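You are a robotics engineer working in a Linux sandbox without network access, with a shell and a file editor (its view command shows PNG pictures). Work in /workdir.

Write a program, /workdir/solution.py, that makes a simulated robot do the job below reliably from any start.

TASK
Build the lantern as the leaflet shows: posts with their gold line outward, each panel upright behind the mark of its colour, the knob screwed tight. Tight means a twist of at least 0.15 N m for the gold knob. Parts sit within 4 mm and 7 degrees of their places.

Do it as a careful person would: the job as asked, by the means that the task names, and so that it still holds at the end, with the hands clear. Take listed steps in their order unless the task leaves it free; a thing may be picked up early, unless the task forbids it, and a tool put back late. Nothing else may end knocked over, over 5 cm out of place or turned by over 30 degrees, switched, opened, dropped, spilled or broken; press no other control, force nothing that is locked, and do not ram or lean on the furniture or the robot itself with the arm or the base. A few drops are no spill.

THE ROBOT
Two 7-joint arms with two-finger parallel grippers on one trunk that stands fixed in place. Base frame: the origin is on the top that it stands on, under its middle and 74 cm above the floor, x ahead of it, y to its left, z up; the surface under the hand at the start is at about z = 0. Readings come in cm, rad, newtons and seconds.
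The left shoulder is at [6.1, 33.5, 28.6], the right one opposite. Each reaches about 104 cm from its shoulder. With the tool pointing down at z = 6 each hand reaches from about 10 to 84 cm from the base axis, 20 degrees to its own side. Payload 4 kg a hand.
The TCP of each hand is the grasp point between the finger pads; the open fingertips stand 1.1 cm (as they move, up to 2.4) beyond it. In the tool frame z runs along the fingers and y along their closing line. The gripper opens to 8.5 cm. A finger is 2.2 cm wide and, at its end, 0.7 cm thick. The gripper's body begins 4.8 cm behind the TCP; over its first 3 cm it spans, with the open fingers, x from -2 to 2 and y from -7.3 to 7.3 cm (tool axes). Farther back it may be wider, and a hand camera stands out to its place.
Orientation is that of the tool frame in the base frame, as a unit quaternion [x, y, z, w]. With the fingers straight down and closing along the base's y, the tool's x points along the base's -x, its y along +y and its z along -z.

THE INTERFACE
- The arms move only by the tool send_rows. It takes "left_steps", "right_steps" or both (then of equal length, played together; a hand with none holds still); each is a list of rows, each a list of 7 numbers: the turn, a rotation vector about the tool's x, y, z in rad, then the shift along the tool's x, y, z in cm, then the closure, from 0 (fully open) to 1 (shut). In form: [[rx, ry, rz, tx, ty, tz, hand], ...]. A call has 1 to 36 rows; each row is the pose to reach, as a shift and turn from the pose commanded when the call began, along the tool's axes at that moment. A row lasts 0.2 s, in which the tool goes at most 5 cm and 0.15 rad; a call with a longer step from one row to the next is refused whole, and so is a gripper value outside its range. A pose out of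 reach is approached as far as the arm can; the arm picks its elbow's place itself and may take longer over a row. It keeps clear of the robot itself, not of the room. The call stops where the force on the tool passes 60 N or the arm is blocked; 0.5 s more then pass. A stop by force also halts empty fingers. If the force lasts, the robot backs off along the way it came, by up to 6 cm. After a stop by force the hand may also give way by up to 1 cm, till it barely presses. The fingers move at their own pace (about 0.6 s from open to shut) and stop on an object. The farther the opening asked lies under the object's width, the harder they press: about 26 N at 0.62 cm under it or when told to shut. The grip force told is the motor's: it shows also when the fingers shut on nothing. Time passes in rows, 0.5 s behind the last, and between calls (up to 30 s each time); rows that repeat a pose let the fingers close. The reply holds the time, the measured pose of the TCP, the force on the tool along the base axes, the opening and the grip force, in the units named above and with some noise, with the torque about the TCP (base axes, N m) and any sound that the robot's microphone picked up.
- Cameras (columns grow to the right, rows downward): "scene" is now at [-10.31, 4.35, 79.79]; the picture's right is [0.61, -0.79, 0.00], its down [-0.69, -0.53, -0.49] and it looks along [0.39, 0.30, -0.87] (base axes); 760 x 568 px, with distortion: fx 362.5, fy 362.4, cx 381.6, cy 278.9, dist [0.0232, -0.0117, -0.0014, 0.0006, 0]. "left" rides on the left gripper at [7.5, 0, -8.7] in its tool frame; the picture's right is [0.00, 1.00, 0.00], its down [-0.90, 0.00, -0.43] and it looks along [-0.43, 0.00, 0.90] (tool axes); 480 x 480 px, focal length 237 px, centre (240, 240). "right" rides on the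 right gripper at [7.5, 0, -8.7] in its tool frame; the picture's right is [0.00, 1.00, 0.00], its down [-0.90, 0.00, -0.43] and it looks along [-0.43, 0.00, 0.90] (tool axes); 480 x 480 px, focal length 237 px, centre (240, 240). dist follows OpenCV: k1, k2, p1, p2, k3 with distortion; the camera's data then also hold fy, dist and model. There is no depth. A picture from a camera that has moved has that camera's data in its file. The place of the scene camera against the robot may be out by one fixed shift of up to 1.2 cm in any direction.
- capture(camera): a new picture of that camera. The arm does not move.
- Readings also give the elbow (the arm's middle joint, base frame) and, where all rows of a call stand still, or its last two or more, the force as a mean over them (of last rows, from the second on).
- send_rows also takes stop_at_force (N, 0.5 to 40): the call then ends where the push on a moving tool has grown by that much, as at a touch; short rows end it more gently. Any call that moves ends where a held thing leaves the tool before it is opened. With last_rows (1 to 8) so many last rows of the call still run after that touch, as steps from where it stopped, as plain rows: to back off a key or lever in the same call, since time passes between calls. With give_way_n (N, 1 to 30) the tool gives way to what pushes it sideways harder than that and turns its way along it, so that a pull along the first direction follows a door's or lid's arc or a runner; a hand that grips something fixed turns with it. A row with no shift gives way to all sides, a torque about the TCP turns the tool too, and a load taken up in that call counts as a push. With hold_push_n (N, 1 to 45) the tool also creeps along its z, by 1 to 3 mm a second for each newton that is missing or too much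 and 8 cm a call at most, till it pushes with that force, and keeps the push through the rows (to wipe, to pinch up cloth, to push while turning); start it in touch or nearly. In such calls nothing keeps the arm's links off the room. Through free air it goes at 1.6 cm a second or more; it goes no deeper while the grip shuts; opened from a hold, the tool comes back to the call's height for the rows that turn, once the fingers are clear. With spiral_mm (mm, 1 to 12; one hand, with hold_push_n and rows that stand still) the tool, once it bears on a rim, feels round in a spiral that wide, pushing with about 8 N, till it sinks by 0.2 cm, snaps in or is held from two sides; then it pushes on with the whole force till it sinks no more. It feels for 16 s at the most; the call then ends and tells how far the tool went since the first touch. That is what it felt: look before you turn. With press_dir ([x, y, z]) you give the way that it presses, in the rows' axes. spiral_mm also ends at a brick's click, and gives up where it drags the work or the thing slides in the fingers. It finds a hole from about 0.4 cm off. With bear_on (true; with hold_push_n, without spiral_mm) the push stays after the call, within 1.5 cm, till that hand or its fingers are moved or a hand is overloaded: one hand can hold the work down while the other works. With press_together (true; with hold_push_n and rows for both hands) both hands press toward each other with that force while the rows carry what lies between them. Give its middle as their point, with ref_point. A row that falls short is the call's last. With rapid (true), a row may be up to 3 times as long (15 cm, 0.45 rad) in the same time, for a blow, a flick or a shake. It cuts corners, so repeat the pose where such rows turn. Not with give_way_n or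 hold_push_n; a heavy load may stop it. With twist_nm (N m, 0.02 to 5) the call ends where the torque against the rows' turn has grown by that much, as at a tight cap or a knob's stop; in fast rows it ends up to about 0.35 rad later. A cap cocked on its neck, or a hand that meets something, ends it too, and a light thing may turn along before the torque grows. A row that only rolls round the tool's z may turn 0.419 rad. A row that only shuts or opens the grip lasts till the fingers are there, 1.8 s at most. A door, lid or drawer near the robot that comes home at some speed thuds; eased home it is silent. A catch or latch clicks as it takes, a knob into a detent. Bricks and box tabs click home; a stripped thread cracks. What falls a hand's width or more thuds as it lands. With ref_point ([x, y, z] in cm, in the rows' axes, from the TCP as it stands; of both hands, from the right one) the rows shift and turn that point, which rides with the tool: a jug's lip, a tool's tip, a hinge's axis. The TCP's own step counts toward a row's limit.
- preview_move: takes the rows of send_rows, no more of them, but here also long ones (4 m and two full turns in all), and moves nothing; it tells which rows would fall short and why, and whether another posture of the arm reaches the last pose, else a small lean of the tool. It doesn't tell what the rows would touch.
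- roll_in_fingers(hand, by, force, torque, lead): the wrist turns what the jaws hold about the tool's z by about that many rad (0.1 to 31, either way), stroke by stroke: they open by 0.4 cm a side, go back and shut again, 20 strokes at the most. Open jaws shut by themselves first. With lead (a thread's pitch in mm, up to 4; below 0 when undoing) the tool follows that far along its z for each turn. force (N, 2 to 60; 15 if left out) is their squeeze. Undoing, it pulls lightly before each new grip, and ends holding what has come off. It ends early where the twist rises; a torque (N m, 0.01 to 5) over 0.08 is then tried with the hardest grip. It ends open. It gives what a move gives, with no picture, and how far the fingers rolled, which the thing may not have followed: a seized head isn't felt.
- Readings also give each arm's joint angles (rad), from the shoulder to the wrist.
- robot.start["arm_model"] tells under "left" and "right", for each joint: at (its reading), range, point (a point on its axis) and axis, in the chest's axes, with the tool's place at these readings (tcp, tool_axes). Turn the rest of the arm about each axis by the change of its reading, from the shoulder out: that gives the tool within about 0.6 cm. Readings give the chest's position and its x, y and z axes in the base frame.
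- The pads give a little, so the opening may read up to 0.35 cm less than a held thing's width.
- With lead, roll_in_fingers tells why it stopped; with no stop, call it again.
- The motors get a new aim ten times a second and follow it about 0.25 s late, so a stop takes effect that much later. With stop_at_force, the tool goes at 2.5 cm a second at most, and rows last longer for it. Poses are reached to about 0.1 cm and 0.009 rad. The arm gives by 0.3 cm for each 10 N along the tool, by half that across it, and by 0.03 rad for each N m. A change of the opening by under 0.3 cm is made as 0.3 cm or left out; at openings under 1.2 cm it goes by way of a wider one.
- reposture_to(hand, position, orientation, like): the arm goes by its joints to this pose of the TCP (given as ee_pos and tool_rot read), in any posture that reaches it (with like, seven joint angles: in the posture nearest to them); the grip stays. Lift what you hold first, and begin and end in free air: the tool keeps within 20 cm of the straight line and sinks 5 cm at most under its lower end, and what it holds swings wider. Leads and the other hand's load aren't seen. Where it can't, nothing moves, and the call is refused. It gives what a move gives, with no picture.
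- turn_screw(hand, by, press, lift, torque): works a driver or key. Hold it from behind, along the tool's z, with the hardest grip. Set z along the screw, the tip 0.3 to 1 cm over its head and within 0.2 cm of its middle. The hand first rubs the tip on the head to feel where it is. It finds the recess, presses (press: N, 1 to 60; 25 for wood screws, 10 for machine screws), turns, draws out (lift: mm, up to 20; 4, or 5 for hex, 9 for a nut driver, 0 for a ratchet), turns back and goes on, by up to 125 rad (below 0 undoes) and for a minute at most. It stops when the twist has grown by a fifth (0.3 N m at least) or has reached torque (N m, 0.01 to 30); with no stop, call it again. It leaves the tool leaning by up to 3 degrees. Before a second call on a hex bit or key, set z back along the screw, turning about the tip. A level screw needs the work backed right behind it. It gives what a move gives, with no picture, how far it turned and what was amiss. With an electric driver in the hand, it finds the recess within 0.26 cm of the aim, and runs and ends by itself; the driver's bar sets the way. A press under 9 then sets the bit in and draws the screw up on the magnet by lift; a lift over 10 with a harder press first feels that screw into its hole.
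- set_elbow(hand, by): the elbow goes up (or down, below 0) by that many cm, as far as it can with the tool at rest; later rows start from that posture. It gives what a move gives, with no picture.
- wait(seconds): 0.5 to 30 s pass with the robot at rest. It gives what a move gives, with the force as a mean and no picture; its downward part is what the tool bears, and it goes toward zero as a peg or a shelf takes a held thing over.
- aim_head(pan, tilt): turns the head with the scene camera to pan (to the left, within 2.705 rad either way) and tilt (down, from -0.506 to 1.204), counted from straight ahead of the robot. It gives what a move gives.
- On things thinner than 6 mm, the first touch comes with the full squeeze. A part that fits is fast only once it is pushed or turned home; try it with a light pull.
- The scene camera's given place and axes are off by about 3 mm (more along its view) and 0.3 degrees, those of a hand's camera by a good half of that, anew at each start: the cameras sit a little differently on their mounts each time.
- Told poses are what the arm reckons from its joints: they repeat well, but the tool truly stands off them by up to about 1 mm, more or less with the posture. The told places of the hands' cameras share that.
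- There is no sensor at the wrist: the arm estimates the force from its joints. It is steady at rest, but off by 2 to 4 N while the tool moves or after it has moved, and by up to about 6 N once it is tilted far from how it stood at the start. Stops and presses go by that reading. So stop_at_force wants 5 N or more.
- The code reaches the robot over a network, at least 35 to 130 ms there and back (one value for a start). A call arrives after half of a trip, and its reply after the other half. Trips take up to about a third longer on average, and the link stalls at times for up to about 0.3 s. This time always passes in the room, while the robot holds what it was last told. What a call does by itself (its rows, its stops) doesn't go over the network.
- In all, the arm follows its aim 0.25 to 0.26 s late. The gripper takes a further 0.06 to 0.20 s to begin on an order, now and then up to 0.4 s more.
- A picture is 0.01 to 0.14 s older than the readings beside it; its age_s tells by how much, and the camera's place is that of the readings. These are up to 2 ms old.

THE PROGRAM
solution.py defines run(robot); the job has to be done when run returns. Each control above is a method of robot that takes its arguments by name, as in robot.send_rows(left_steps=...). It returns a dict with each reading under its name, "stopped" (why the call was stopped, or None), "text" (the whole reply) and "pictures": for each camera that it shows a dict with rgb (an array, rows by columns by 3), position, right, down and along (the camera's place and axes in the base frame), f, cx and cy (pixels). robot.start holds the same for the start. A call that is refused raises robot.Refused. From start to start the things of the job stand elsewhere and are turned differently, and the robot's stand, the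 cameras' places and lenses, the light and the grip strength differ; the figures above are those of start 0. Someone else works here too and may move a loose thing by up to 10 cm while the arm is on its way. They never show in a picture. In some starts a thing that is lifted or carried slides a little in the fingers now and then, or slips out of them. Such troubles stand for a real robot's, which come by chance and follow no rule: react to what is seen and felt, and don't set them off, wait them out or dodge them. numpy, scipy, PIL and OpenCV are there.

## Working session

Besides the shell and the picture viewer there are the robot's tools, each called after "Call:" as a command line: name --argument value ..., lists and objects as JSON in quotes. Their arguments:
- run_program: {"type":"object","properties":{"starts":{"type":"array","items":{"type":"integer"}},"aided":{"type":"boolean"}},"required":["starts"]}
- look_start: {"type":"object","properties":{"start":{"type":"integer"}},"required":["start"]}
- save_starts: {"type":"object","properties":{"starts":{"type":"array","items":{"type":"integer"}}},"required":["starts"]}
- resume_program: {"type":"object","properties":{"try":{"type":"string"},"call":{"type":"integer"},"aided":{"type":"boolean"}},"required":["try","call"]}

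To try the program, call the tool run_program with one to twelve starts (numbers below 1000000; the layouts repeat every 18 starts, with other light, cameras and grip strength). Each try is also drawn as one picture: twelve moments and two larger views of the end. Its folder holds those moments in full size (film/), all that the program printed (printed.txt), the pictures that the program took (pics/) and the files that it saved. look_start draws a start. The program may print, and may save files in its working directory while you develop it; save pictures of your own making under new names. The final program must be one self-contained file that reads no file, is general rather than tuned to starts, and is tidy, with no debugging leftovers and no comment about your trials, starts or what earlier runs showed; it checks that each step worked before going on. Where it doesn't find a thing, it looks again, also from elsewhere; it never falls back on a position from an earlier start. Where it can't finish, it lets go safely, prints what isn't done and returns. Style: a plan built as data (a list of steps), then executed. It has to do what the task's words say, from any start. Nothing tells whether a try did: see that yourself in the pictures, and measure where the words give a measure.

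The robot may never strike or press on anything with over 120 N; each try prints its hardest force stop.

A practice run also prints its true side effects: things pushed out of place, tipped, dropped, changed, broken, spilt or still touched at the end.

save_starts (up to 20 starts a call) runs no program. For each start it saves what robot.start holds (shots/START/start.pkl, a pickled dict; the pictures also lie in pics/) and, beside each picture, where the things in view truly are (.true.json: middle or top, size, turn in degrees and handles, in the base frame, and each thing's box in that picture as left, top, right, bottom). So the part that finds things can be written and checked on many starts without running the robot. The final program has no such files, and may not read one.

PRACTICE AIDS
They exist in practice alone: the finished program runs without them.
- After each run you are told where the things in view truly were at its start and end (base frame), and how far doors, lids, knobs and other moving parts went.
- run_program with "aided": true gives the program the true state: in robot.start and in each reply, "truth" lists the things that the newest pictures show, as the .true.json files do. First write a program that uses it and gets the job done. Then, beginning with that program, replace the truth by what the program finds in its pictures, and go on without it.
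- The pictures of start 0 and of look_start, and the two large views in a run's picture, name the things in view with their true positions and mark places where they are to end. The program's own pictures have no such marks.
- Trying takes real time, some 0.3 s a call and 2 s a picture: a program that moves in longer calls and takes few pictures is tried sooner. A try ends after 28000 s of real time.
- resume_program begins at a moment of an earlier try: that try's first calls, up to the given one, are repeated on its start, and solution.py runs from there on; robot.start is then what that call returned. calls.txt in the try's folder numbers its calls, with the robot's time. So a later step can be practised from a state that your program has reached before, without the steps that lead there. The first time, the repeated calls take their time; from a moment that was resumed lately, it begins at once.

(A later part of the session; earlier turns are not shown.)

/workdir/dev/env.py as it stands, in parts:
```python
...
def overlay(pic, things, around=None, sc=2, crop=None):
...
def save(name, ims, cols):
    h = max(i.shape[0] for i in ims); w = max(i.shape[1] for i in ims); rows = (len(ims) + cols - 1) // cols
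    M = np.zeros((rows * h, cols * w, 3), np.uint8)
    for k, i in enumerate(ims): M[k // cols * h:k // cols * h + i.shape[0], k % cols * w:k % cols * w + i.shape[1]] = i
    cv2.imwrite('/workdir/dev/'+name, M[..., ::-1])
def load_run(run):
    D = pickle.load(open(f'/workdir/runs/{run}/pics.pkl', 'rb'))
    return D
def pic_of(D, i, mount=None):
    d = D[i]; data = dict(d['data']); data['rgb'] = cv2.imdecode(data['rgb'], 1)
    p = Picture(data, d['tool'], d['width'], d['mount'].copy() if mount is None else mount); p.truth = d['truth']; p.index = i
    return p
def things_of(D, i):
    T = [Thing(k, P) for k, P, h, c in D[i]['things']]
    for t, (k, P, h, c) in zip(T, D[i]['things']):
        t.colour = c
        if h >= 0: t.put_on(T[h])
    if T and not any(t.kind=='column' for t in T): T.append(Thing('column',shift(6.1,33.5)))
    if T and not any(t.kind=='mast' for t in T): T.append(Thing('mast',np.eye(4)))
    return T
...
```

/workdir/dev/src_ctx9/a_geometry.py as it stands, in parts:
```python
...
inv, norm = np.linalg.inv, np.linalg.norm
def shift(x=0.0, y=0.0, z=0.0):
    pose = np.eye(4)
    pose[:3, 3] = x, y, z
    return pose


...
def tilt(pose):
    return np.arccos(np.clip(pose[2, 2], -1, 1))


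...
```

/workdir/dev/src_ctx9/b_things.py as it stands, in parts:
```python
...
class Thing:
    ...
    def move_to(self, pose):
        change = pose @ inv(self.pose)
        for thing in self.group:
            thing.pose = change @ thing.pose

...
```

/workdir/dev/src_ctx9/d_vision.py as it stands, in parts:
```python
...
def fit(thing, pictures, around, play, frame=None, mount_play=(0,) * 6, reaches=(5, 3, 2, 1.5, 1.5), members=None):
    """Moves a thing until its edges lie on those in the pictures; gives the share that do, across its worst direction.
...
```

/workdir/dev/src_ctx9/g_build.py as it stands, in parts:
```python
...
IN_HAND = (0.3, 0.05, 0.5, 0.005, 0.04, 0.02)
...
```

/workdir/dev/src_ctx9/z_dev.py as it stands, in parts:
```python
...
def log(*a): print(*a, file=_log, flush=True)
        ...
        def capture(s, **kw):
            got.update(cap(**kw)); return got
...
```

Call:
run_program --starts '[97,98,99,100,101,102]' --aided true

```text
start 97: the program ran to its end; ended at 2056 s after 842 calls; force stops 0; side effects: none; picture: runs/032_start97/film.png
truly, at the start (base frame, cm): lantern foot middle [55.2, 49.8, 9.9], turned 70.0 degrees; lantern lamp middle [67.4, 87.1, 2.4], turned 173.0 degrees; lantern post middle [61.3, 82.3, 7.6], turned 136.0 degrees; red lantern panel middle [27.2, 57.8, 6.0], turned -136.0 degrees; lantern post middle [57.5, 78.4, 7.6], turned 136.0 degrees; cream lantern panel middle [21.2, 52.0, 6.0], turned -136.0 degrees; lantern post middle [53.7, 74.5, 7.6], turned 136.0 degrees; red lantern panel middle [30.0, 55.0, 6.0], turned -136.0 degrees; lantern post middle [64.9, 78.8, 7.6], turned 136.0 degrees; cream lantern panel middle [24.0, 49.1, 6.0], turned -136.0 degrees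; lantern post middle [61.1, 74.9, 7.6], turned 136.0 degrees; red lantern panel middle [32.8, 52.1, 6.0], turned -136.0 degrees; lantern post middle [57.2, 71.0, 7.6], turned 136.0 degrees; cream lantern panel middle [26.8, 46.2, 6.0], turned -136.0 degrees; lantern crown middle [74.1, 67.4, 1.4], turned -126.0 degrees; lantern roof middle [34.1, 28.4, 2.3], turned -53.0 degrees
truly, at the end (base frame, cm): lantern foot middle [55.2, 49.8, 9.9], turned 69.0 degrees; lantern post middle [59.7, 44.4, 7.4], turned -51.0 degrees; lantern post middle [48.3, 48.7, 7.4], turned -171.0 degrees; cream lantern panel middle [49.5, 52.1, 7.4], turned -111.0 degrees; lantern post middle [50.7, 55.3, 7.4], turned 130.0 degrees; cream lantern panel middle [56.3, 43.8, 7.4], turned 9.0 degrees; lantern post middle [52.7, 43.2, 7.4], turned -111.0 degrees; red lantern panel middle [50.5, 45.9, 7.4], turned -51.0 degrees; lantern crown middle [55.2, 49.9, 14.4], turned -171.0 degrees; lantern roof middle [55.2, 49.9, 16.8], turned 66.0 degrees; gold knob middle [55.2, 49.8, 20.7], turned -92.0 degrees; lantern leaflet middle [78.9, 40.9, 13.3], turned -133.0 degrees; post holder middle [59.1, 76.8, 1.1], turned -134.0 degrees; panel holder middle [27.1, 51.9, 1.1], turned -136.0 degrees
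put the lamp over the rod: the fingers did not close on the lamp as expected
set post 2: the part slipped out of the fingers
set post 2: the fingers did not close on the post as expected
set post 2: the fingers did not close on the post as expected
set post 2: the fingers did not close on the post as expected
The lantern is built.

start 98: the program ran to its end; ended at 1423 s after 595 calls; force stops 0; side effects: none; picture: runs/032_start98/film.png
truly, at the start (base frame, cm): lantern foot middle [53.3, 53.6, 9.9], turned -46.0 degrees; lantern lamp middle [40.7, 66.3, 2.4], turned 84.0 degrees; lantern post middle [53.2, 82.3, 7.6], turned 143.0 degrees; red lantern panel middle [27.6, 53.9, 6.0], turned -145.0 degrees; lantern post middle [49.9, 77.9, 7.6], turned 143.0 degrees; cream lantern panel middle [20.7, 49.2, 6.0], turned -145.0 degrees; lantern post middle [46.6, 73.5, 7.6], turned 143.0 degrees; red lantern panel middle [29.9, 50.7, 6.0], turned -145.0 degrees; lantern post middle [57.2, 79.3, 7.6], turned 143.0 degrees; cream lantern panel middle [23.0, 45.9, 6.0], turned -145.0 degrees; lantern post middle [53.9, 74.9, 7.6], turned 143.0 degrees; red lantern panel middle [32.2, 47.4, 6.0], turned -145.0 degrees; lantern post middle [50.6, 70.5, 7.6], turned 143.0 degrees; cream lantern panel middle [25.2, 42.6, 6.0], turned -145.0 degrees; lantern crown middle [80.5, 62.6, 1.4], turned -44.0 degrees; lantern roof middle [36.3, 27.0, 2.3], turned -46.0 degrees
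truly, at the end (base frame, cm): lantern foot middle [53.3, 53.7, 9.9], turned -46.0 degrees; lantern post middle [48.4, 58.7, 7.4], turned 134.0 degrees; lantern post middle [46.5, 52.0, 7.4], turned -166.0 degrees; red lantern panel middle [48.9, 49.4, 7.4], turned -46.0 degrees; cream lantern panel middle [47.3, 55.4, 7.4], turned -106.0 degrees; lantern post middle [58.2, 48.6, 7.4], turned -47.0 degrees; lantern post middle [51.3, 46.9, 7.4], turned -106.0 degrees; cream lantern panel middle [54.7, 47.7, 7.4], turned 14.0 degrees; lantern crown middle [53.3, 53.7, 14.4], turned 14.0 degrees; lantern roof middle [53.3, 53.7, 16.8], turned 14.0 degrees; gold knob middle [53.3, 53.7, 20.7], turned -71.0 degrees; post holder middle [51.8, 76.5, 1.1], turned -127.0 degrees; lantern leaflet middle [69.4, 25.6, 13.3], turned -136.0 degrees; lantern carton middle [43.7, -4.8, 6.0], turned -132.0 degrees; panel holder middle [26.5, 48.2, 1.1], turned -145.0 degrees
The lantern is built.

start 99: the program ran to its end; ended at 1708 s after 714 calls; force stops 0; side effects: none; picture: runs/032_start99/film.png
truly, at the start (base frame, cm): lantern foot middle [68.6, 61.6, 9.9], turned -23.0 degrees; lantern lamp middle [55.3, 48.0, 2.4], turned 17.0 degrees; lantern post middle [58.6, 85.4, 7.6], turned 143.0 degrees; red lantern panel middle [27.3, 53.1, 6.0], turned -97.0 degrees; lantern post middle [55.3, 80.9, 7.6], turned 143.0 degrees; cream lantern panel middle [26.3, 44.8, 6.0], turned -97.0 degrees; lantern post middle [52.0, 76.5, 7.6], turned 143.0 degrees; red lantern panel middle [31.3, 52.6, 6.0], turned -97.0 degrees; lantern post middle [62.6, 82.4, 7.6], turned 143.0 degrees; cream lantern panel middle [30.3, 44.3, 6.0], turned -97.0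 degrees; lantern post middle [59.3, 78.0, 7.6], turned 143.0 degrees; red lantern panel middle [35.3, 52.1, 6.0], turned -97.0 degrees; lantern post middle [56.0, 73.6, 7.6], turned 143.0 degrees; cream lantern panel middle [34.2, 43.8, 6.0], turned -97.0 degrees; lantern crown middle [82.7, 85.0, 1.4], turned 16.0 degrees; lantern roof middle [42.6, 26.4, 2.3], turned 30.0 degrees
truly, at the end (base frame, cm): lantern foot middle [56.2, 51.1, 9.9], turned -23.0 degrees; lantern post middle [50.5, 46.9, 7.4], turned -144.0 degrees; lantern post middle [49.7, 53.9, 7.4], turned 157.0 degrees; red lantern panel middle [53.8, 45.3, 7.4], turned -23.0 degrees; lantern post middle [62.7, 48.3, 7.4], turned -23.0 degrees; lantern post middle [61.9, 55.3, 7.4], turned 36.0 degrees; red lantern panel middle [62.4, 51.8, 7.4], turned 97.0 degrees; lantern post middle [57.0, 44.1, 7.4], turned -83.0 degrees; cream lantern panel middle [50.0, 50.4, 7.4], turned -84.0 degrees; lantern crown middle [56.2, 51.1, 14.4], turned 97.0 degrees; lantern roof middle [56.2, 51.1, 16.8], turned 36.0 degrees; gold knob middle [56.2, 51.1, 20.7], turned 143.0 degrees; lantern leaflet middle [84.7, 41.4, 13.3], turned -131.0 degrees; panel holder middle [30.9, 48.4, 1.1], turned -97.0 degrees; post holder middle [57.2, 79.5, 1.1], turned -127.0 degrees
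The lantern is built.

start 100: the program ran to its end; ended at 1702 s after 713 calls; force stops 0; side effects: none; picture: runs/032_start100/film.png
truly, at the start (base frame, cm): lantern foot middle [52.1, 47.8, 9.9], turned 65.0 degrees; lantern lamp middle [40.5, 63.9, 2.4], turned -148.0 degrees; lantern post middle [57.3, 80.8, 7.6], turned 134.0 degrees; red lantern panel middle [20.1, 47.7, 6.0], turned -125.0 degrees; lantern post middle [53.3, 77.0, 7.6], turned 134.0 degrees; lantern post middle [49.3, 73.2, 7.6], turned 134.0 degrees; red lantern panel middle [23.4, 45.4, 6.0], turned -125.0 degrees; lantern post middle [60.7, 77.1, 7.6], turned 134.0 degrees; cream lantern panel middle [18.6, 38.5, 6.0], turned -125.0 degrees; lantern post middle [56.7, 73.3, 7.6], turned 134.0 degrees; red lantern panel middle [26.7, 43.1, 6.0], turned -125.0 degrees; lantern post middle [52.7, 69.5, 7.6], turned 134.0 degrees; cream lantern panel middle [21.9, 36.2, 6.0], turned -125.0 degrees; lantern crown middle [71.7, 63.4, 1.4], turned -168.0 degrees; lantern roof middle [36.9, 28.0, 2.3], turned 145.0 degrees; gold knob middle [34.4, 53.3, 1.3], turned 112.0 degrees
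truly, at the end (base frame, cm): lantern foot middle [52.2, 47.7, 9.9], turned 65.0 degrees; lantern post middle [56.2, 41.9, 7.4], turned -55.0 degrees; lantern post middle [49.2, 41.4, 7.4], turned -116.0 degrees; lantern post middle [45.2, 47.2, 7.4], turned -175.0 degrees; cream lantern panel middle [46.6, 50.4, 7.4], turned 65.0 degrees; red lantern panel middle [47.1, 44.2, 7.4], turned -55.0 degrees; lantern post middle [48.2, 53.5, 7.4], turned 125.0 degrees; cream lantern panel middle [52.8, 41.6, 7.4], turned -175.0 degrees; lantern crown middle [52.3, 47.7, 14.4], turned 125.0 degrees; lantern roof middle [52.2, 47.8, 16.8], turned 125.0 degrees; gold knob middle [52.2, 47.7, 20.7], turned 116.0 degrees; lantern leaflet middle [68.6, 25.9, 13.3], turned -134.0 degrees; lantern carton middle [40.2, -8.3, 6.0], turned -132.0 degrees; post holder middle [54.9, 75.2, 1.1], turned -136.0 degrees
screw the knob tight: the arm fell short of its aim
The lantern is built.

start 101: the program ran to its end; ended at 1636 s after 682 calls; force stops 0; side effects: none; picture: runs/032_start101/film.png
truly, at the start (base frame, cm): lantern foot middle [57.6, 51.2, 9.9], turned 34.0 degrees; lantern lamp middle [30.0, 65.9, 2.4], turned -173.0 degrees; lantern post middle [50.6, 78.7, 7.6], turned 133.0 degrees; red lantern panel middle [24.2, 49.6, 6.0], turned -133.0 degrees; lantern post middle [46.6, 74.9, 7.6], turned 133.0 degrees; cream lantern panel middle [18.4, 43.5, 6.0], turned -133.0 degrees; lantern post middle [42.6, 71.1, 7.6], turned 133.0 degrees; red lantern panel middle [27.1, 46.9, 6.0], turned -133.0 degrees; lantern post middle [54.0, 75.1, 7.6], turned 133.0 degrees; cream lantern panel middle [21.3, 40.8, 6.0], turned -133.0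 degrees; lantern post middle [50.0, 71.3, 7.6], turned 133.0 degrees; red lantern panel middle [30.0, 44.2, 6.0], turned -133.0 degrees; lantern post middle [46.0, 67.5, 7.6], turned 133.0 degrees; cream lantern panel middle [24.2, 38.0, 6.0], turned -133.0 degrees; lantern crown middle [74.8, 73.5, 1.4], turned 99.0 degrees; lantern roof middle [38.6, 33.2, 2.3], turned -141.0 degrees
truly, at the end (base frame, cm): lantern foot middle [57.6, 51.3, 9.9], turned 33.0 degrees; red lantern panel middle [51.4, 50.9, 7.4], turned -87.0 degrees; lantern post middle [58.0, 44.2, 7.4], turned -88.0 degrees; cream lantern panel middle [54.8, 45.7, 7.4], turned 153.0 degrees; lantern post middle [51.7, 47.4, 7.4], turned -147.0 degrees; lantern post middle [51.3, 54.4, 7.4], turned 153.0 degrees; lantern crown middle [57.6, 51.2, 14.4], turned 33.0 degrees; lantern roof middle [57.6, 51.3, 16.8], turned -26.0 degrees; gold knob middle [57.6, 51.3, 20.7], turned 132.0 degrees; lantern leaflet middle [70.9, 28.0, 13.3], turned -136.0 degrees; post holder middle [48.2, 73.2, 1.1], turned -136.0 degrees; lantern carton middle [43.7, -4.8, 6.0], turned -132.0 degrees
put on the roof: the part slipped out of the fingers
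The lantern is built.

start 102: the program ran to its end; ended at 1578 s after 641 calls; force stops 0; side effects: none; picture: runs/032_start102/film.png
truly, at the start (base frame, cm): lantern foot middle [48.2, 48.4, 9.9], turned 132.0 degrees; lantern lamp middle [41.4, 62.0, 2.4], turned -155.0 degrees; lantern post middle [57.5, 84.8, 7.6], turned 151.0 degrees; red lantern panel middle [21.2, 48.7, 6.0], turned -128.0 degrees; lantern post middle [54.8, 79.9, 7.6], turned 151.0 degrees; lantern post middle [52.2, 75.1, 7.6], turned 151.0 degrees; red lantern panel middle [24.4, 46.3, 6.0], turned -128.0 degrees; lantern post middle [61.8, 82.4, 7.6], turned 151.0 degrees; cream lantern panel middle [19.3, 39.6, 6.0], turned -128.0 degrees; lantern post middle [59.2, 77.5, 7.6], turned 151.0 degrees; red lantern panel middle [27.6, 43.8, 6.0], turned -128.0 degrees; lantern post middle [56.6, 72.7, 7.6], turned 151.0 degrees; cream lantern panel middle [22.4, 37.2, 6.0], turned -128.0 degrees; lantern crown middle [66.1, 60.9, 1.4], turned -47.0 degrees; lantern roof middle [36.0, 29.6, 2.3], turned -120.0 degrees; gold knob middle [33.7, 55.1, 1.3], turned -138.0 degrees
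truly, at the end (base frame, cm): lantern foot middle [48.2, 48.5, 9.9], turned 132.0 degrees; red lantern panel middle [42.3, 50.3, 7.4], turned -107.0 degrees; lantern post middle [43.5, 53.7, 7.4], turned 132.0 degrees; lantern post middle [41.3, 46.9, 7.4], turned -166.0 degrees; red lantern panel middle [49.5, 42.4, 7.4], turned 13.0 degrees; lantern post middle [53.0, 43.3, 7.4], turned -48.0 degrees; lantern post middle [46.1, 41.7, 7.4], turned -108.0 degrees; cream lantern panel middle [43.6, 44.3, 7.4], turned -47.0 degrees; lantern crown middle [48.2, 48.5, 14.4], turned -47.0 degrees; lantern roof middle [48.2, 48.4, 16.8], turned -107.0 degrees; gold knob middle [48.2, 48.5, 20.7], turned -166.0 degrees; lantern leaflet middle [71.3, 29.3, 13.3], turned -134.0 degrees; lantern carton middle [43.7, -4.8, 6.0], turned -132.0 degrees; panel holder middle [21.9, 42.8, 1.1], turned -128.0 degrees
The lantern is built.
```

```bash
cd /workdir; cat > dev/sum.sh <<'E'
#!/bin/bash
for r in /workdir/runs/$1*; do echo "== $(basename $r) touches $(grep -cE TOUCH $r/log.txt)" $(grep -E "TROUBLE|RECOVER|EXAMINE|FIND_LOST|SET_ASIDE|Traceback" $r/log.txt | sed 's/SET_ASIDE/aside/; s/  TROUBLE/!/' | cut -c1-90 | uniq | head -${2:-24}); done; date
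E
chmod +x dev/sum.sh; dev/sum.sh 032
```

```text
== 032_start100 touches 14 aside #450 panel aside #573 knob aside #596 knob ! lower the arm fell short of its aim ! screw_knob the arm fell short of its aim RECOVER #644
== 032_start101 touches 12 ! assemble the part slipped out of the fingers RECOVER #539 FIND_LOST #557 roof aside #596 knob aside #619 knob
== 032_start102 touches 12 aside #446 panel aside #575 knob
== 032_start97 touches 12 aside #40 lamp ! set_aside the fingers did not close on the lamp as expected ! assemble the fingers did not close on the lamp as expected RECOVER #50 aside #69 lamp ! assemble the part slipped out of the fingers RECOVER #183 FIND_LOST #200 post EXAMINE #209 post aside #219 post ! set_aside the fingers did not close on the post as expected ! assemble the fingers did not close on the post as expected RECOVER #231 aside #250 post ! set_aside the fingers did not close on the post as expected ! assemble the fingers did not close on the post as expected RECOVER #262 aside #281 post ! set_aside the fingers did not close on the post as expected ! assemble the fingers did not close on the post as expected RECOVER #294 aside #313 post EXAMINE #337 post
== 032_start98 touches 10
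== 032_start99 touches 18 aside #90 foot aside #626 knob aside #648 knob
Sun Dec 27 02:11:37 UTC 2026
```

```bash
cd /workdir; awk '/SET_ASIDE #40/,/ASSEMBLE #1[0-9][0-9]/' runs/032_start97/log.txt | grep -vE "agree|search|(fit|best) (roof|crown|knob|panel rack|post rack|foot)" | cut -c1-170 | head -24; echo ...; awk '/FIND_LOST #200/,/EXAMINE #337/' runs/032_start97/log.txt | grep -vE "agree|search|(fit|best) (roof|crown|knob|panel rack|post rack|foot|lamp)|TROUBLE" | cut -c1-170 | head -50; echo ======; grep -B9 -A2 "TROUBLE lower" runs/032_start100/log.txt | cut -c1-250
```

```text
SET_ASIDE #40 lamp
 moves lamp ['4.9@40'] q [-1.21 1.03 0.00 1.39 -0.74 1.12 -0.77] [-0.71 0.98 0.00 1.44 -0.72 1.14 -0.75] 2.0s
 moves lamp ['4.0@40'] q [-0.96 0.97 0.00 1.56 -0.92 0.93 -0.79] [-0.71 0.98 0.00 1.44 -0.72 1.14 -0.75] 1.7s
 moves lamp ['4.8@40'] q [-1.27 0.91 0.00 1.76 -0.81 0.96 -0.54] [-0.71 0.98 0.00 1.44 -0.72 1.14 -0.75] 2.2s
 moves lamp ['8.0@-28'] q [-0.90 1.35 0.00 0.40 -0.52 1.12 0.70] [-0.90 0.85 0.00 1.61 -0.80 0.83 1.65] 2.3s
  fit lamp [17, 18] s0.33 d [-0.27 -0.17 0.00] [0 0 -5] z 0.00 T [-0.24 -0.31 0.00] yaw 0.0 tilt 0/0
  fit lamp [17, 18] s0.83 d [0.05 0.01 0.00] [0 0 -5] z 0.00 T [0.02 -0.08 0.00] yaw -0.0 tilt 0/0
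  best lamp [17, 18] [0.84 0.83] d [-0.00 0.00 0.00] [0 0 4] z 0.00 T [0.02 -0.08 0.00] yaw 0.0 tilt 0/0
  best lamp [17, 18] [0.84 0.29 0.25] d [0.00 0.00 0.00] [0 0 -1] z 0.00 T [0.02 -0.08 0.00] yaw -0.0 tilt 0/0
  pinch lamp t145 w 4.16 lean -28
  TROUBLE set_aside the fingers did not close on the lamp as expected
  TROUBLE assemble the fingers did not close on the lamp as expected
RECOVER #50
  fit lamp [24, 25] s0.43 d [-0.57 -0.36 0.00] [0 0 -0] z 0.00 T [3.09 0.79 0.00] yaw 0.0 tilt 0/0
  fit lamp [24, 25] s0.77 d [-0.19 -0.17 0.00] [0 0 7] z 0.00 T [-0.09 -0.13 0.00] yaw 0.0 tilt 0/0
  best lamp [24, 25] [0.78 0.00] d [-0.00 -0.01 0.00] [0 0 1] z 0.00 T [-0.08 -0.13 0.00] yaw 0.0 tilt 0/0
  best lamp [24, 25] [0.78 0.77 0.77] d [-0.00 0.00 0.00] [0 0 1] z 0.00 T [-0.08 -0.13 0.00] yaw -0.0 tilt 0/0
ASSEMBLE #69 lamp
SET_ASIDE #69 lamp
 moves lamp ['4.5@40'] q [-0.96 0.97 0.00 1.57 -0.93 0.92 -0.79] [-0.71 0.98 0.00 1.44 -0.72 1.14 -0.75] 1.9s
 moves lamp ['5.4@40'] q [-0.44 0.96 0.00 1.61 0.94 0.92 0.76] [-0.71 0.98 0.00 1.44 -0.72 1.14 -0.75] 1.9s
 moves lamp ['5.3@40'] q [-1.11 1.06 0.00 1.32 -0.41 1.37 -0.44] [-0.71 0.98 0.00 1.44 -0.72 1.14 -0.75] 1.4s
 moves lamp ['4.8@40'] q [-0.96 1.02 0.00 1.41 -0.50 1.28 -0.51] [-0.71 0.98 0.00 1.44 -0.72 1.14 -0.75] 1.6s
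 moves lamp ['5.5@-28'] q [-0.83 1.35 0.00 0.38 -0.37 1.07 0.85] [-0.38 1.08 0.00 1.00 0.35 1.42 -2.46] 2.1s
...
FIND_LOST #200 post
  best post [61, 62] [0.27 0.24 0.22] d [-16.58 8.54 -19.29] [-189 114 -1132] z 0.81 T [-5.75 -1.57 -0.05] yaw 60.0 tilt 0/12
  fallen post 0.21 [46.6 59.8 1.3] 94
  fit post [61, 62] s0.63 d [0.95 0.39 -0.30] [38 -80 -77] z 0.31 T [0.13 0.09 0.10] yaw 177.3 tilt 91/89
  fit post [61, 62] s0.61 d [-0.44 -0.46 -0.03] [-62 45 -318] z 1.76 T [0.18 0.06 -0.78] yaw 0.5 tilt 91/91
  fit post [61, 62] s0.61 d [0.56 0.45 -0.26] [87 -42 -244] z 1.43 T [0.01 0.05 -0.84] yaw 179.1 tilt 91/90
  fit post [61, 62] s0.66 d [0.53 -0.11 -0.46] [9 24 250] z 0.58 T [0.24 0.05 -0.09] yaw 0.0 tilt 91/89
  fit post [61, 62] s0.50 d [-0.19 0.30 0.14] [30 12 -406] z 1.56 T [0.55 1.45 -0.98] yaw -0.8 tilt 91/89
  fit post [61, 62] s0.08 d [0.82 0.11 -0.50] [4 -68 8] z 18.94 T [9.31 -23.75 -6.40] yaw -125.7 tilt 0/136
EXAMINE #209 post
  fit post [65, 66] s0.62 d [-0.01 -0.09 0.00] [0 2 -12] z 0.53 T [0.17 0.07 -0.03] yaw -0.1 tilt 91/89
  best post [65, 66] [1.14 1.11 1.10] d [-0.14 -0.09 13.73] [-3133 221 -4] z 0.74 T [0.01 -0.03 -0.09] yaw 0.5 tilt 91/91
  fit post [65, 66] s0.89 d [-0.01 0.01 0.00] [0 0 17] z 0.74 T [0.01 -0.03 -0.09] yaw 0.5 tilt 91/91
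ASSEMBLE #219 post
SET_ASIDE #219 post
 moves post ['2.9@-18'] q [-0.70 0.71 0.00 1.47 0.05 0.65 -0.13] [-0.14 0.82 0.00 1.25 0.35 1.11 -1.76] 0.5s
 moves post ['2.5@18'] q [-0.88 0.92 0.00 1.02 -0.33 1.24 -1.38] [-0.57 0.65 0.00 1.60 -0.37 0.74 -1.96] 0.7s
 moves post ['2.6@-18'] q [-0.70 0.71 0.00 1.47 0.05 0.65 -0.14] [-0.57 0.65 0.00 1.60 -0.37 0.74 1.18] 0.4s
 moves post ['3.0@-10'] q [-0.81 0.91 0.00 0.98 -0.18 1.25 1.64] [-0.36 0.86 0.00 1.11 0.12 1.31 -2.47] 0.7s
 moves post ['3.9@-18'] q [-0.72 0.95 0.00 0.94 0.03 0.94 -0.09] [-0.14 0.81 0.00 1.24 0.35 1.13 -1.76] 0.3s
 moves post ['3.4@-18'] q [-0.72 0.96 0.00 0.95 0.03 0.93 -0.10] [-0.57 0.65 0.00 1.60 -0.37 0.74 1.18] 0.3s
 moves post ['2.0@10'] q [-0.50 0.65 0.00 1.55 0.17 0.82 2.27] [-0.50 0.68 0.00 1.47 -0.17 0.88 -2.19] 0.6s
 moves post ['3.2@0'] q [-0.81 0.52 0.00 1.80 0.00 0.83 2.68] [-0.43 0.76 0.00 1.30 -0.00 1.08 -2.36] 0.8s
 moves post ['3.2@10'] q [-0.79 0.61 0.00 1.63 0.12 0.75 2.58] [-0.23 0.52 0.00 1.78 0.23 0.84 1.47] 0.5s
 moves post ['2.2@18'] q [-0.41 0.42 0.00 2.07 0.52 0.49 1.84] [-0.13 0.55 0.00 1.80 0.42 0.85 1.24] 0.7s
 moves post ['10.5@-65'] q [-1.12 0.91 -0.80 1.98 -1.37 -0.73 -2.25] [-1.20 1.07 0.00 1.75 1.44 -1.06 -0.36] 4.6s
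  fit post [67, 68] s0.76 d [0.01 -0.02 0.01] [-1 -0 -0] z 0.76 T [0.02 -0.02 -0.08] yaw 1.1 tilt 91/91
  best post [67, 68] [0.75] d [-0.00 0.00 -0.00] [-0 -0 -0] z 0.76 T [0.02 -0.02 -0.08] yaw 1.1 tilt 91/91
  best post [67, 68] [0.75 0.48 0.43] d [-0.00 0.00 -0.00] [0 0 0] z 0.76 T [0.02 -0.03 -0.08] yaw 1.1 tilt 91/91
  pinch post t588 w 3.43 lean -65
RECOVER #231
  fit post [74, 75] s0.65 d [0.19 -0.33 0.14] [-7 -4 -0] z 0.76 T [0.07 0.03 -0.08] yaw 0.6 tilt 91/91
  best post [74, 75] [0.64] d [0.00 -0.00 -0.00] [0 0 0] z 0.76 T [0.07 0.02 -0.08] yaw 0.6 tilt 91/91
  best post [74, 75] [0.65 0.54 0.52] d [-0.00 0.00 -0.00] [-0 -0 -0] z 0.76 T [0.07 0.02 -0.08] yaw 0.6 tilt 91/91
ASSEMBLE #250 post
SET_ASIDE #250 post
 moves post ['3.0@10'] q [-0.87 0.62 0.00 1.62 -0.08 1.07 -0.37] [-0.36 0.86 0.00 1.11 0.12 1.31 0.68] 0.7s
 moves post ['2.1@10'] q [-0.50 0.65 0.00 1.55 0.17 0.82 2.26] [-0.50 0.68 0.00 1.47 -0.17 0.88 -2.19] 0.4s
 moves post ['3.3@10'] q [-0.79 0.61 0.00 1.63 0.12 0.75 2.56] [-0.23 0.52 0.00 1.78 0.23 0.84 1.47] 0.6s
 moves post ['2.1@10'] q [-0.66 0.59 0.00 1.67 -0.12 1.03 -0.55] [-0.47 0.56 0.00 1.71 -0.21 0.94 -1.14] 0.6s
 moves post ['3.6@-10'] q [-0.71 0.78 0.00 1.28 0.02 0.91 -0.10] [-0.36 0.86 0.00 1.12 0.12 1.29 -2.47] 0.5s
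 moves post ['2.6@18'] q [-0.88 0.92 0.00 1.02 -0.33 1.24 -1.38] [-0.57 0.65 0.00 1.59 -0.37 0.74 -1.96] 0.6s
 moves post ['2.6@-10'] q [-0.71 0.78 0.00 1.27 0.02 0.92 -0.10] [-0.50 0.68 0.00 1.47 -0.17 0.88 0.96] 0.6s
 moves post ['2.9@10'] q [-0.81 0.91 0.00 0.99 -0.18 1.25 -1.50] [-0.36 0.86 0.00 1.11 0.12 1.31 0.68] 0.8s
 moves post ['3.8@-18'] q [-0.72 0.95 0.00 0.95 0.03 0.92 -0.09] [-0.14 0.82 0.00 1.25 0.35 1.11 -1.76] 0.3s
 moves post ['3.4@-18'] q [-0.72 0.95 0.00 0.95 0.03 0.92 -0.10] [-0.57 0.65 0.00 1.59 -0.37 0.74 1.18] 0.3s
 moves post ['10.2@-65'] q [-1.12 0.91 -0.80 1.99 -1.36 -0.73 -2.26] [-1.38 1.23 0.00 1.23 -0.96 1.49 2.54] 5.1s
  fit post [76, 77] s0.67 d [-0.05 0.08 -0.08] [2 1 0] z 0.76 T [-0.03 -0.03 -0.08] yaw 0.8 tilt 91/91
  best post [76, 77] [0.67] d [0.00 -0.00 -0.00] [0 0 0] z 0.76 T [-0.03 -0.04 -0.08] yaw 0.8 tilt 91/91
  best post [76, 77] [0.67 0.52 0.47] d [0.00 -0.00 -0.00] [-1 -1 -0] z 0.76 T [-0.03 -0.04 -0.08] yaw 0.7 tilt 91/91
======
  fit foot [169, 170] s0.37 d [0.40 0.28 0.00] [0 0 -3] z 0.00 T [1.83 0.20 0.05] yaw 0.2 tilt 0/0
  fit foot [169, 170] s0.35 d [-0.16 0.01 0.00] [0 0 11] z 0.00 T [0.75 -0.00 0.05] yaw 20.0 tilt 0/0
  fit foot [169, 170] s0.30 d [-0.20 -0.10 0.00] [0 0 27] z 0.00 T [0.93 2.40 0.05] yaw -16.9 tilt 0/0
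  fit foot [169, 170] s0.29 d [0.17 0.09 0.00] [0 0 26] z 0.00 T [0.88 3.91 0.05] yaw -26.6 tilt 0/0
  best foot [169, 170] [0.65] d [0.97 1.72 0.00] [0 0 4] z 0.00 T [-0.13 0.02 0.05] yaw -0.0 tilt 0/0
  best foot [169, 170] [0.65 0.37 0.35] d [-0.00 -0.00 0.00] [0 0 -0] z 0.00 T [-0.13 0.02 0.05] yaw -0.0 tilt 0/0
LOWER #638
  best knob [172] [0.33 0.20 0.20] d [11.07 11.87 -0.69] [5 5 0] z 21.98 T [-15.11 -0.04 -1.13] yaw -0.0 tilt 2/0
  best knob [172] [0.37 0.37 0.33] d [-0.05 0.02 0.08] [5 10 0] z 22.06 T [-15.09 -0.07 -1.21] yaw 0.0 tilt 2/1
  TROUBLE lower the arm fell short of its aim
  TROUBLE screw_knob the arm fell short of its aim
RECOVER #644
```

```bash
cd /workdir; grep -E "pinch (post|lamp)|moves post \['[0-9.]+@-?(35|45|55|65)" runs/032_start97/log.txt | cut -c1-140 | head -14; echo; awk '/SET_ASIDE #596/,/RECOVER #644/' runs/032_start100/log.txt | grep -vE "^ moves" | tail -28 | head -20| cut -c1-170; grep -nE "^ *(63[0-9]|64[0-5])\b" runs/032_start100/calls.txt | cut -c1-120
cat > dev/t65.py <<'E'
exec(open('/workdir/dev/env.py').read())
ims=[]
for a in sys.argv[1:]:
    run,idx,kind,h=a.split(':'); D=load_run(run)
    for i in map(int,idx.split(',')):
        p=pic_of(D,i); T=things_of(D,min(i+1,len(D)-1)); c=[t for t in T if t.kind==kind]
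        t=max(c,key=lambda t:tilt(t.pose)); ims.append(cv2.resize(overlay(p,[t],T,crop=(t.middle,int(h))) if int(h) else overlay(p,[t],T),(450,450)))
save('o.png',ims,4)
E
python dev/t65.py 032_start97:67,68:post:110 032_start100:169,170,171,172:foot:0
```

```text
  pinch lamp t145 w 4.16 lean -28
  pinch lamp t230 w 2.91 lean -28
  pinch lamp t279 w 3.95 lean 40
  pinch post t367 w 1.56 lean -10
  pinch post t424 w 1.56 lean -18
 moves post ['10.5@-65'] q [-1.12 0.91 -0.80 1.98 -1.37 -0.73 -2.25] [-1.20 1.07 0.00 1.75 1.44 -1.06 -0.36] 4.6s
  pinch post t588 w 3.43 lean -65
 moves post ['10.2@-65'] q [-1.12 0.91 -0.80 1.99 -1.36 -0.73 -2.26] [-1.38 1.23 0.00 1.23 -0.96 1.49 2.54] 5.1s
  pinch post t676 w 3.43 lean -65
 moves post ['12.3@-65'] q [-1.13 0.91 -0.80 2.00 -1.36 -0.73 -2.28] [-1.20 1.07 0.00 1.75 1.44 -1.07 -0.35] 5.3s
  pinch post t764 w 3.43 lean -65
 moves post ['9.8@-65'] q [-0.88 0.78 -0.40 2.00 1.77 0.44 0.74] [-1.38 1.22 0.00 1.26 -0.98 1.47 2.55] 5.4s
  pinch post t852 w 1.92 lean -65
  pinch post t936 w 1.56 lean -10

  best knob [161, 162] [0.73 0.70 0.69] d [-0.00 -0.00 -0.00] [1 -0 0] z 1.35 T [-0.04 0.08 -0.05] yaw -0.0 tilt 90/90
  best knob [161, 162] [0.70 0.70] d [-0.00 0.01 0.01] [9 0 -0] z 1.35 T [-0.04 0.07 -0.05] yaw -0.0 tilt 90/90
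  agree knob -0.20
  agree knob -0.04
  best knob [161, 162] [0.74 0.73 0.72] d [-0.00 -0.00 -0.01] [1 -0 -0] z 1.35 T [-0.05 0.08 -0.05] yaw -0.0 tilt 90/90
  pinch knob t1313 w 2.80 lean -45
LOWER #607
  best knob [163] [0.71 0.67 0.57] d [-1.90 -0.02 1.80] [2172 -111 -2164] z 3.25 T [-0.01 -0.06 -0.10] yaw -0.0 tilt 1/0
   #610 send t1330 [33.40 56.18 2.61] e [0.00 -0.01 0.89] F [1 4 0] w 2.8 TOUCH
  fit knob [164, 165] s0.85 d [0.01 0.02 0.00] [-0 -0 1] z -0.00 T [-0.03 -0.10 0.05] yaw -0.0 tilt 0/0
  fit knob [166, 167] s0.85 d [0.05 0.02 0.00] [-0 -0 1] z -0.00 T [-0.07 -0.07 0.05] yaw 0.0 tilt 0/0
  pinch knob t1360 w 2.76 lean 0
  fit foot [169, 170] s0.65 d [0.07 -0.01 0.00] [0 0 2] z 0.00 T [-0.13 0.01 0.05] yaw -0.0 tilt 0/0
  search foot 0.75 [49.6 50.4 0.0]
  fit foot [169, 170] s0.21 d [0.10 0.30 0.00] [0 0 -55] z 0.00 T [2.21 -2.47 0.05] yaw -15.6 tilt 0/0
  fit foot [169, 170] s0.19 d [0.37 -0.12 0.00] [0 0 -53] z 0.00 T [2.74 -2.04 0.05] yaw -12.4 tilt 0/0
  fit foot [169, 170] s0.37 d [0.40 0.28 0.00] [0 0 -3] z 0.00 T [1.83 0.20 0.05] yaw 0.2 tilt 0/0
  fit foot [169, 170] s0.35 d [-0.16 0.01 0.00] [0 0 11] z 0.00 T [0.75 -0.00 0.05] yaw 20.0 tilt 0/0
  fit foot [169, 170] s0.30 d [-0.20 -0.10 0.00] [0 0 27] z 0.00 T [0.93 2.40 0.05] yaw -16.9 tilt 0/0
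  fit foot [169, 170] s0.29 d [0.17 0.09 0.00] [0 0 26] z 0.00 T [0.88 3.91 0.05] yaw -26.6 tilt 0/0
630:630 1365.6 s reposture_to
631:631 1369.5 s reposture_to
632:632 1369.6 s capture
633:633 1371.6 s send_rows
634:634 1371.7 s capture
635:635 1373.4 s send_rows
636:636 1375.6 s send_rows
637:637 1375.6 s capture
638:638 1377.9 s send_rows
639:639 1382.1 s capture
640:640 1384.7 s send_rows
641:641 1384.7 s capture
642:642 1386.8 s send_rows
643:643 1388.1 s send_rows
644:644 1389.0 s send_rows
645:645 1390.1 s send_rows
```

View /workdir/dev/o.png

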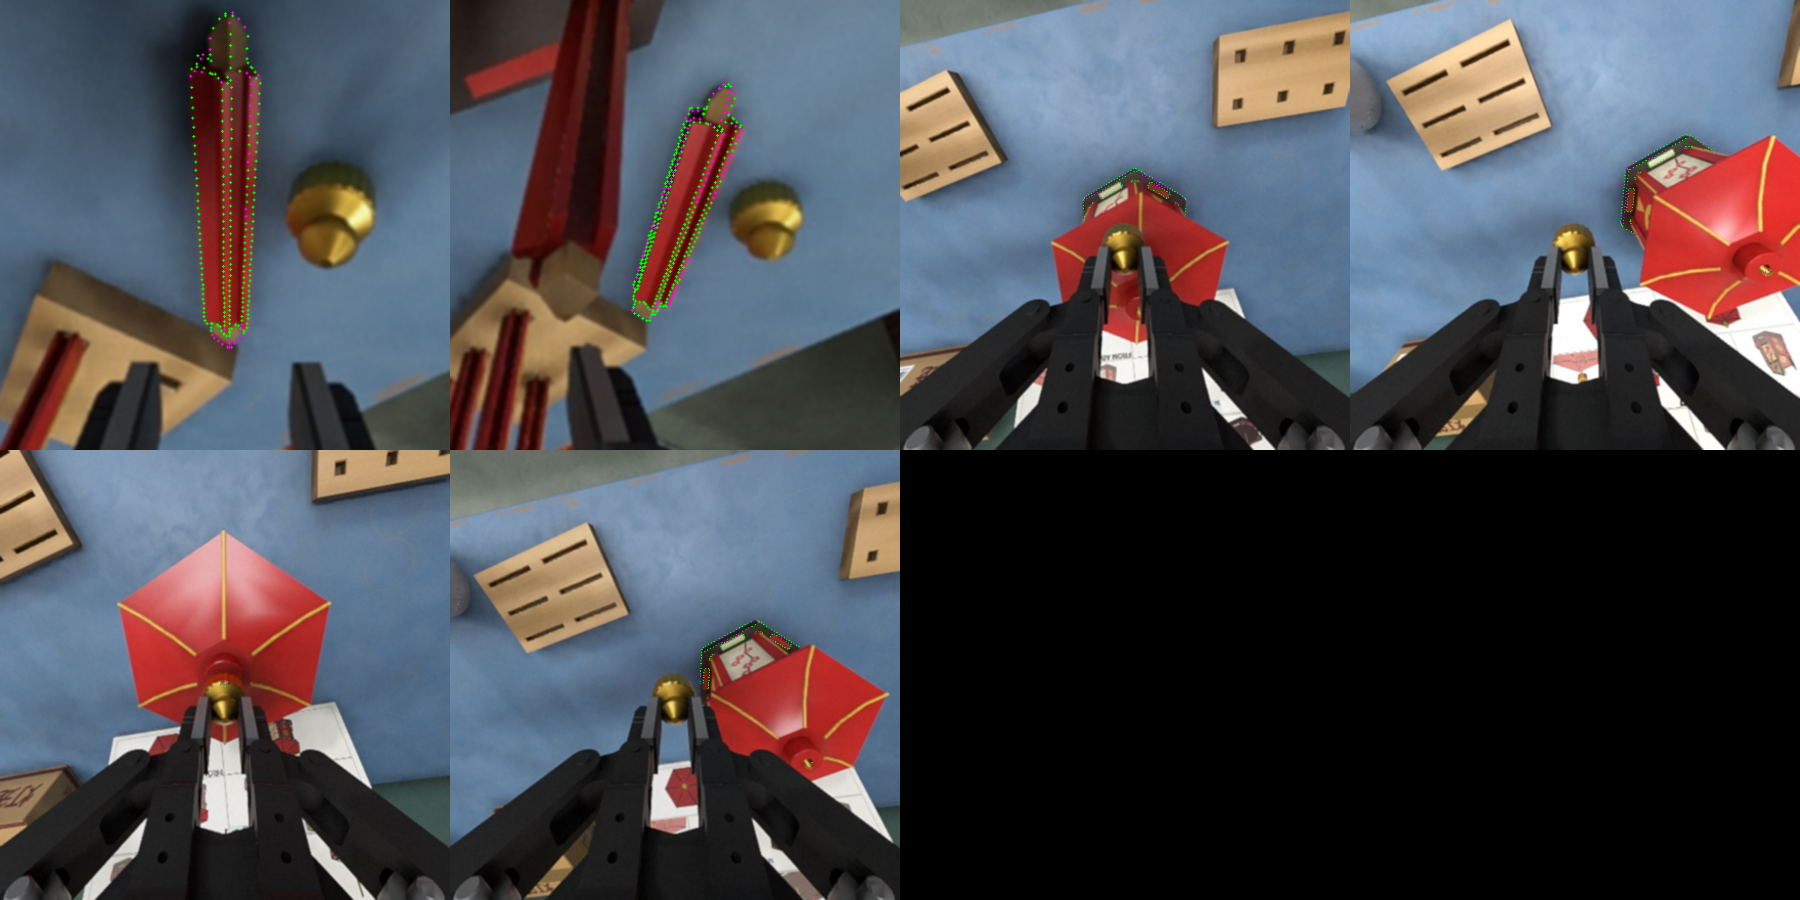

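```bash
cd /workdir; sed -n '44,51p;224,232p' runs/032_start97/calls.txt | tr '\n' ';'; echo; awk '/RECOVER #644/,/END/' runs/032_start100/log.txt | grep -vE "agree|search|(fit|best) (roof|crown|panel rack|post rack|foot|lamp)|^ moves" | cut -c1-170 | head -24
cat > dev/t66.py <<'E'
exec(open('/workdir/dev/env.py').read())
D=load_run('032_start100'); print([(i,D[i]['width']) for i in range(166,174)])
p=pic_of(D,172); T=things_of(D,169); k=T[D[169]['load']]; held=inv(D[169]['tool'])@k.pose; tool=D[172]['tool']
tr=[t for t in p.truth if 'knob' in t['name']][0]
for slide in np.arange(0,2.9,.4):
    k.move_to(shift(z=-slide)@tool@held); s=fit(k,[p],[k],IN_HAND,tool,reaches=(5,3,2,1.5)); print(round(slide,1),round(s,2),tr['centre']-k.middle)
E
python dev/t66.py
cat > solution.py <<'E'
import numpy as np
def run(robot):
    print(robot.start['left_gripper_width'], robot.start['left_ee_pos'], robot.start['left_wrist_force'])
    robot.capture(camera='left')
    r = robot.send_rows(left_steps=[[0,0,0,0,0,0,1.0]]*4); print(r['left_gripper_width'], r['left_finger_force'], r['left_wrist_force'], r['stopped'])
    robot.capture(camera='left')
    r = robot.send_rows(left_steps=[[0,0,0,0,0,0,1.0]]*4); print(r['left_gripper_width'], r['left_finger_force'], r['left_wrist_force'], r['stopped'])
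E
```

```text
44 133.7 s capture;45 135.6 s send_rows;46 135.6 s capture;47 137.4 s send_rows;48 141.6 s send_rows;49 143.3 s send_rows;50 145.0 s send_rows;51 146.6 s send_rows;224 576.4 s send_rows;225 576.4 s capture;226 578.3 s send_rows;227 578.4 s capture;228 580.0 s send_rows;229 584.2 s send_rows;230 585.9 s send_rows;231 588.1 s send_rows;232 589.6 s send_rows;
RECOVER #644
PUT_BACK #646
LOWER #648
  best knob [173] [0.81 0.39 0.39] d [-19.17 -1.32 -19.10] [8 -6 -667] z 3.23 T [0.02 -0.06 -0.08] yaw 0.0 tilt 1/1
   #651 send t1402 [34.08 54.82 4.60] e [0.02 -0.04 0.88] F [-1 -1 0] w 1.68 TOUCH
  fit knob [179, 180] s0.80 d [0.13 -0.08 -0.00] [0 -0 2] z -0.00 T [0.04 0.08 0.05] yaw -0.0 tilt 0/0
  fit knob [179, 180] s0.78 d [0.01 -0.08 0.00] [-0 -0 4] z 0.00 T [0.04 0.09 0.05] yaw -0.0 tilt 0/0
  fit knob [179, 180] s0.49 d [0.00 0.08 0.33] [-90 0 0] z 1.35 T [0.89 -0.17 0.35] yaw 0.0 tilt 0/90
  fit knob [179, 180] s0.55 d [-0.13 0.20 0.36] [119 0 45] z 1.74 T [-0.38 -0.36 0.54] yaw 0.0 tilt 0/111
  fit knob [179, 180] s0.53 d [-0.15 -0.17 0.39] [-50 0 -19] z 1.74 T [-0.46 0.29 0.54] yaw -0.0 tilt 0/111
  fit knob [179, 180] s0.39 d [0.00 0.08 -0.17] [-53 0 0] z 1.35 T [0.30 -0.07 0.35] yaw -0.0 tilt 0/90
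  best knob [179, 180] [0.81 0.81 0.81] d [-0.00 -0.00 -0.00] [-0 -0 3] z -0.00 T [0.04 0.09 0.05] yaw 0.0 tilt 0/0
  best knob [179, 180] [0.79 0.78] d [0.00 0.00 0.00] [0 0 -5] z -0.00 T [0.04 0.09 0.05] yaw 0.0 tilt 0/0
  best knob [179, 180] [0.79 0.44 0.38] d [-0.00 -0.00 0.00] [0 -0 1] z -0.00 T [0.04 0.09 0.05] yaw -0.0 tilt 0/0
SCREW_KNOB #671 knob
  fit knob [181, 182] s0.80 d [-0.03 0.08 0.00] [0 -0 5] z -0.00 T [-0.02 0.02 0.05] yaw 0.0 tilt 0/0
  pinch knob t1476 w 2.76 lean 0
LOWER #692
  best knob [187] [0.65 0.63 0.38] d [11.25 11.59 0.09] [-7 -12 1] z 22.77 T [-15.07 -0.03 -0.02] yaw 0.0 tilt 0/1
   #698 send t1507 [52.16 47.91 22.44] e [-0.04 0.09 0.79] F [-1 -1 1] w 2.67 TOUCH
   #699 roll t1556 [52.22 47.68 22.21] e  F [-1 -2 -1] w 4.07 fingers rolled: 12.566 strokes: 5
   #700 roll t1615 [52.20 47.70 22.05] e  F [-1 -1 -0] w 4.07 fingers rolled: 12.566 strokes: 6
   #701 roll t1670 [52.22 47.66 21.89] e  F [-2 -1 -1] w 4.07 fingers rolled: 10.577 strokes: 6 stopped: the twist at the wrist rose to the torque asked for
TURN_HOME #701
[(166, 4.6), (167, 4.6), (168, 1.7), (169, 1.7), (170, 1.7), (171, 1.7), (172, 1.7), (173, 1.7)]
0.0 0.2 [ 0.023 -0.115 -1.781]
0.4 0.2 [-0.047 -0.026 -1.515]
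0.8 0.3 [-0.036 -0.024 -1.174]
1.2 0.5 [ 0.089 -0.172 -0.466]
1.6 0.69 [-0.019 -0.027  0.022]
2.0 0.65 [-0.053  0.026  0.14 ]
2.4 0.69 [-0.127  0.129  0.407]
2.8 0.31 [ 0.076 -0.16   0.811]
```

Call:
resume_program --try "032_start97" --call 229 --aided true

```text
start 97: the program ran to its end; ended at 587 s after 4 calls; force stops 0; side effects: lantern post is still touched; picture: runs/033_start97/film.png
truly, at the start (base frame, cm): lantern foot middle [55.2, 49.8, 9.9], turned 70.0 degrees; lantern lamp middle [67.4, 87.1, 2.4], turned 173.0 degrees; lantern post middle [61.3, 82.3, 7.6], turned 136.0 degrees; red lantern panel middle [27.2, 57.8, 6.0], turned -136.0 degrees; lantern post middle [57.5, 78.4, 7.6], turned 136.0 degrees; cream lantern panel middle [21.2, 52.0, 6.0], turned -136.0 degrees; lantern post middle [53.7, 74.5, 7.6], turned 136.0 degrees; red lantern panel middle [30.0, 55.0, 6.0], turned -136.0 degrees; lantern post middle [64.9, 78.8, 7.6], turned 136.0 degrees; cream lantern panel middle [24.0, 49.1, 6.0], turned -136.0 degrees; lantern post middle [61.1, 74.9, 7.6], turned 136.0 degrees; red lantern panel middle [32.8, 52.1, 6.0], turned -136.0 degrees; lantern post middle [57.2, 71.0, 7.6], turned 136.0 degrees; cream lantern panel middle [26.8, 46.2, 6.0], turned -136.0 degrees; lantern crown middle [74.1, 67.4, 1.4], turned -126.0 degrees; lantern roof middle [34.1, 28.4, 2.3], turned -53.0 degrees
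truly, at the end (base frame, cm): lantern foot middle [55.2, 49.8, 9.9], turned 70.0 degrees; lantern lamp middle [55.2, 49.8, 4.4], turned -33.0 degrees; lantern post middle [48.5, 66.1, 1.0], turned 165.0 degrees; red lantern panel middle [27.2, 57.8, 6.0], turned -136.0 degrees; lantern post middle [57.5, 78.4, 7.6], turned 136.0 degrees; cream lantern panel middle [21.2, 52.0, 6.0], turned -136.0 degrees; lantern post middle [50.6, 55.2, 7.4], turned 130.0 degrees; red lantern panel middle [30.0, 55.0, 6.0], turned -136.0 degrees; cream lantern panel middle [24.0, 49.1, 6.0], turned -136.0 degrees; red lantern panel middle [32.8, 52.1, 6.0], turned -136.0 degrees; lantern post middle [57.2, 71.0, 7.6], turned 136.0 degrees; cream lantern panel middle [26.8, 46.2, 6.0], turned -136.0 degrees; lantern crown middle [74.1, 67.4, 1.4], turned -126.0 degrees; lantern roof middle [34.1, 28.4, 2.3], turned -53.0 degrees; gold knob middle [44.8, 65.8, 1.7], turned -103.0 degrees; post holder middle [59.2, 76.7, 1.1], turned -134.0 degrees
3.41 [48.45, 67.92, 3.28] [0.7, 1.3, -1.4]
1.2 44.8 [1.0, -0.2, 2.0] None
1.2 45.1 [0.8, -0.1, 2.0] None
```

Call:
resume_program --try "032_start97" --call 48 --aided true

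```text
start 97: the program ran to its end; ended at 145 s after 4 calls; force stops 0; side effects: lantern lamp is still touched; picture: runs/034_start97/film.png
truly, at the start (base frame, cm): lantern foot middle [55.2, 49.8, 9.9], turned 70.0 degrees; lantern lamp middle [67.4, 87.1, 2.4], turned 173.0 degrees; lantern post middle [61.3, 82.3, 7.6], turned 136.0 degrees; red lantern panel middle [27.2, 57.8, 6.0], turned -136.0 degrees; lantern post middle [57.5, 78.4, 7.6], turned 136.0 degrees; cream lantern panel middle [21.2, 52.0, 6.0], turned -136.0 degrees; lantern post middle [53.7, 74.5, 7.6], turned 136.0 degrees; red lantern panel middle [30.0, 55.0, 6.0], turned -136.0 degrees; lantern post middle [64.9, 78.8, 7.6], turned 136.0 degrees; cream lantern panel middle [24.0, 49.1, 6.0], turned -136.0 degrees; lantern post middle [61.1, 74.9, 7.6], turned 136.0 degrees; red lantern panel middle [32.8, 52.1, 6.0], turned -136.0 degrees; lantern post middle [57.2, 71.0, 7.6], turned 136.0 degrees; cream lantern panel middle [26.8, 46.2, 6.0], turned -136.0 degrees; lantern crown middle [74.1, 67.4, 1.4], turned -126.0 degrees; lantern roof middle [34.1, 28.4, 2.3], turned -53.0 degrees
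truly, at the end (base frame, cm): lantern foot middle [55.2, 49.8, 9.9], turned 70.0 degrees; lantern lamp middle [69.2, 87.6, 2.4], turned 173.0 degrees; lantern post middle [61.3, 82.3, 7.6], turned 136.0 degrees; red lantern panel middle [27.2, 57.8, 6.0], turned -136.0 degrees; lantern post middle [57.5, 78.4, 7.6], turned 136.0 degrees; cream lantern panel middle [21.2, 52.0, 6.0], turned -136.0 degrees; lantern post middle [53.7, 74.5, 7.6], turned 136.0 degrees; red lantern panel middle [30.0, 55.0, 6.0], turned -136.0 degrees; lantern post middle [64.9, 78.8, 7.6], turned 136.0 degrees; cream lantern panel middle [24.0, 49.1, 6.0], turned -136.0 degrees; lantern post middle [61.1, 74.9, 7.6], turned 136.0 degrees; red lantern panel middle [32.8, 52.1, 6.0], turned -136.0 degrees; lantern post middle [57.2, 71.0, 7.6], turned 136.0 degrees; cream lantern panel middle [26.8, 46.2, 6.0], turned -136.0 degrees; lantern crown middle [74.1, 67.4, 1.4], turned -126.0 degrees; lantern roof middle [34.1, 28.4, 2.3], turned -53.0 degrees
4.08 [66.37, 87.31, 5.63] [-0.2, 1.4, -1.1]
0.0 34.9 [-2.5, 1.0, 4.2] None
0.0 35.2 [-2.4, 0.8, 4.2] None
```

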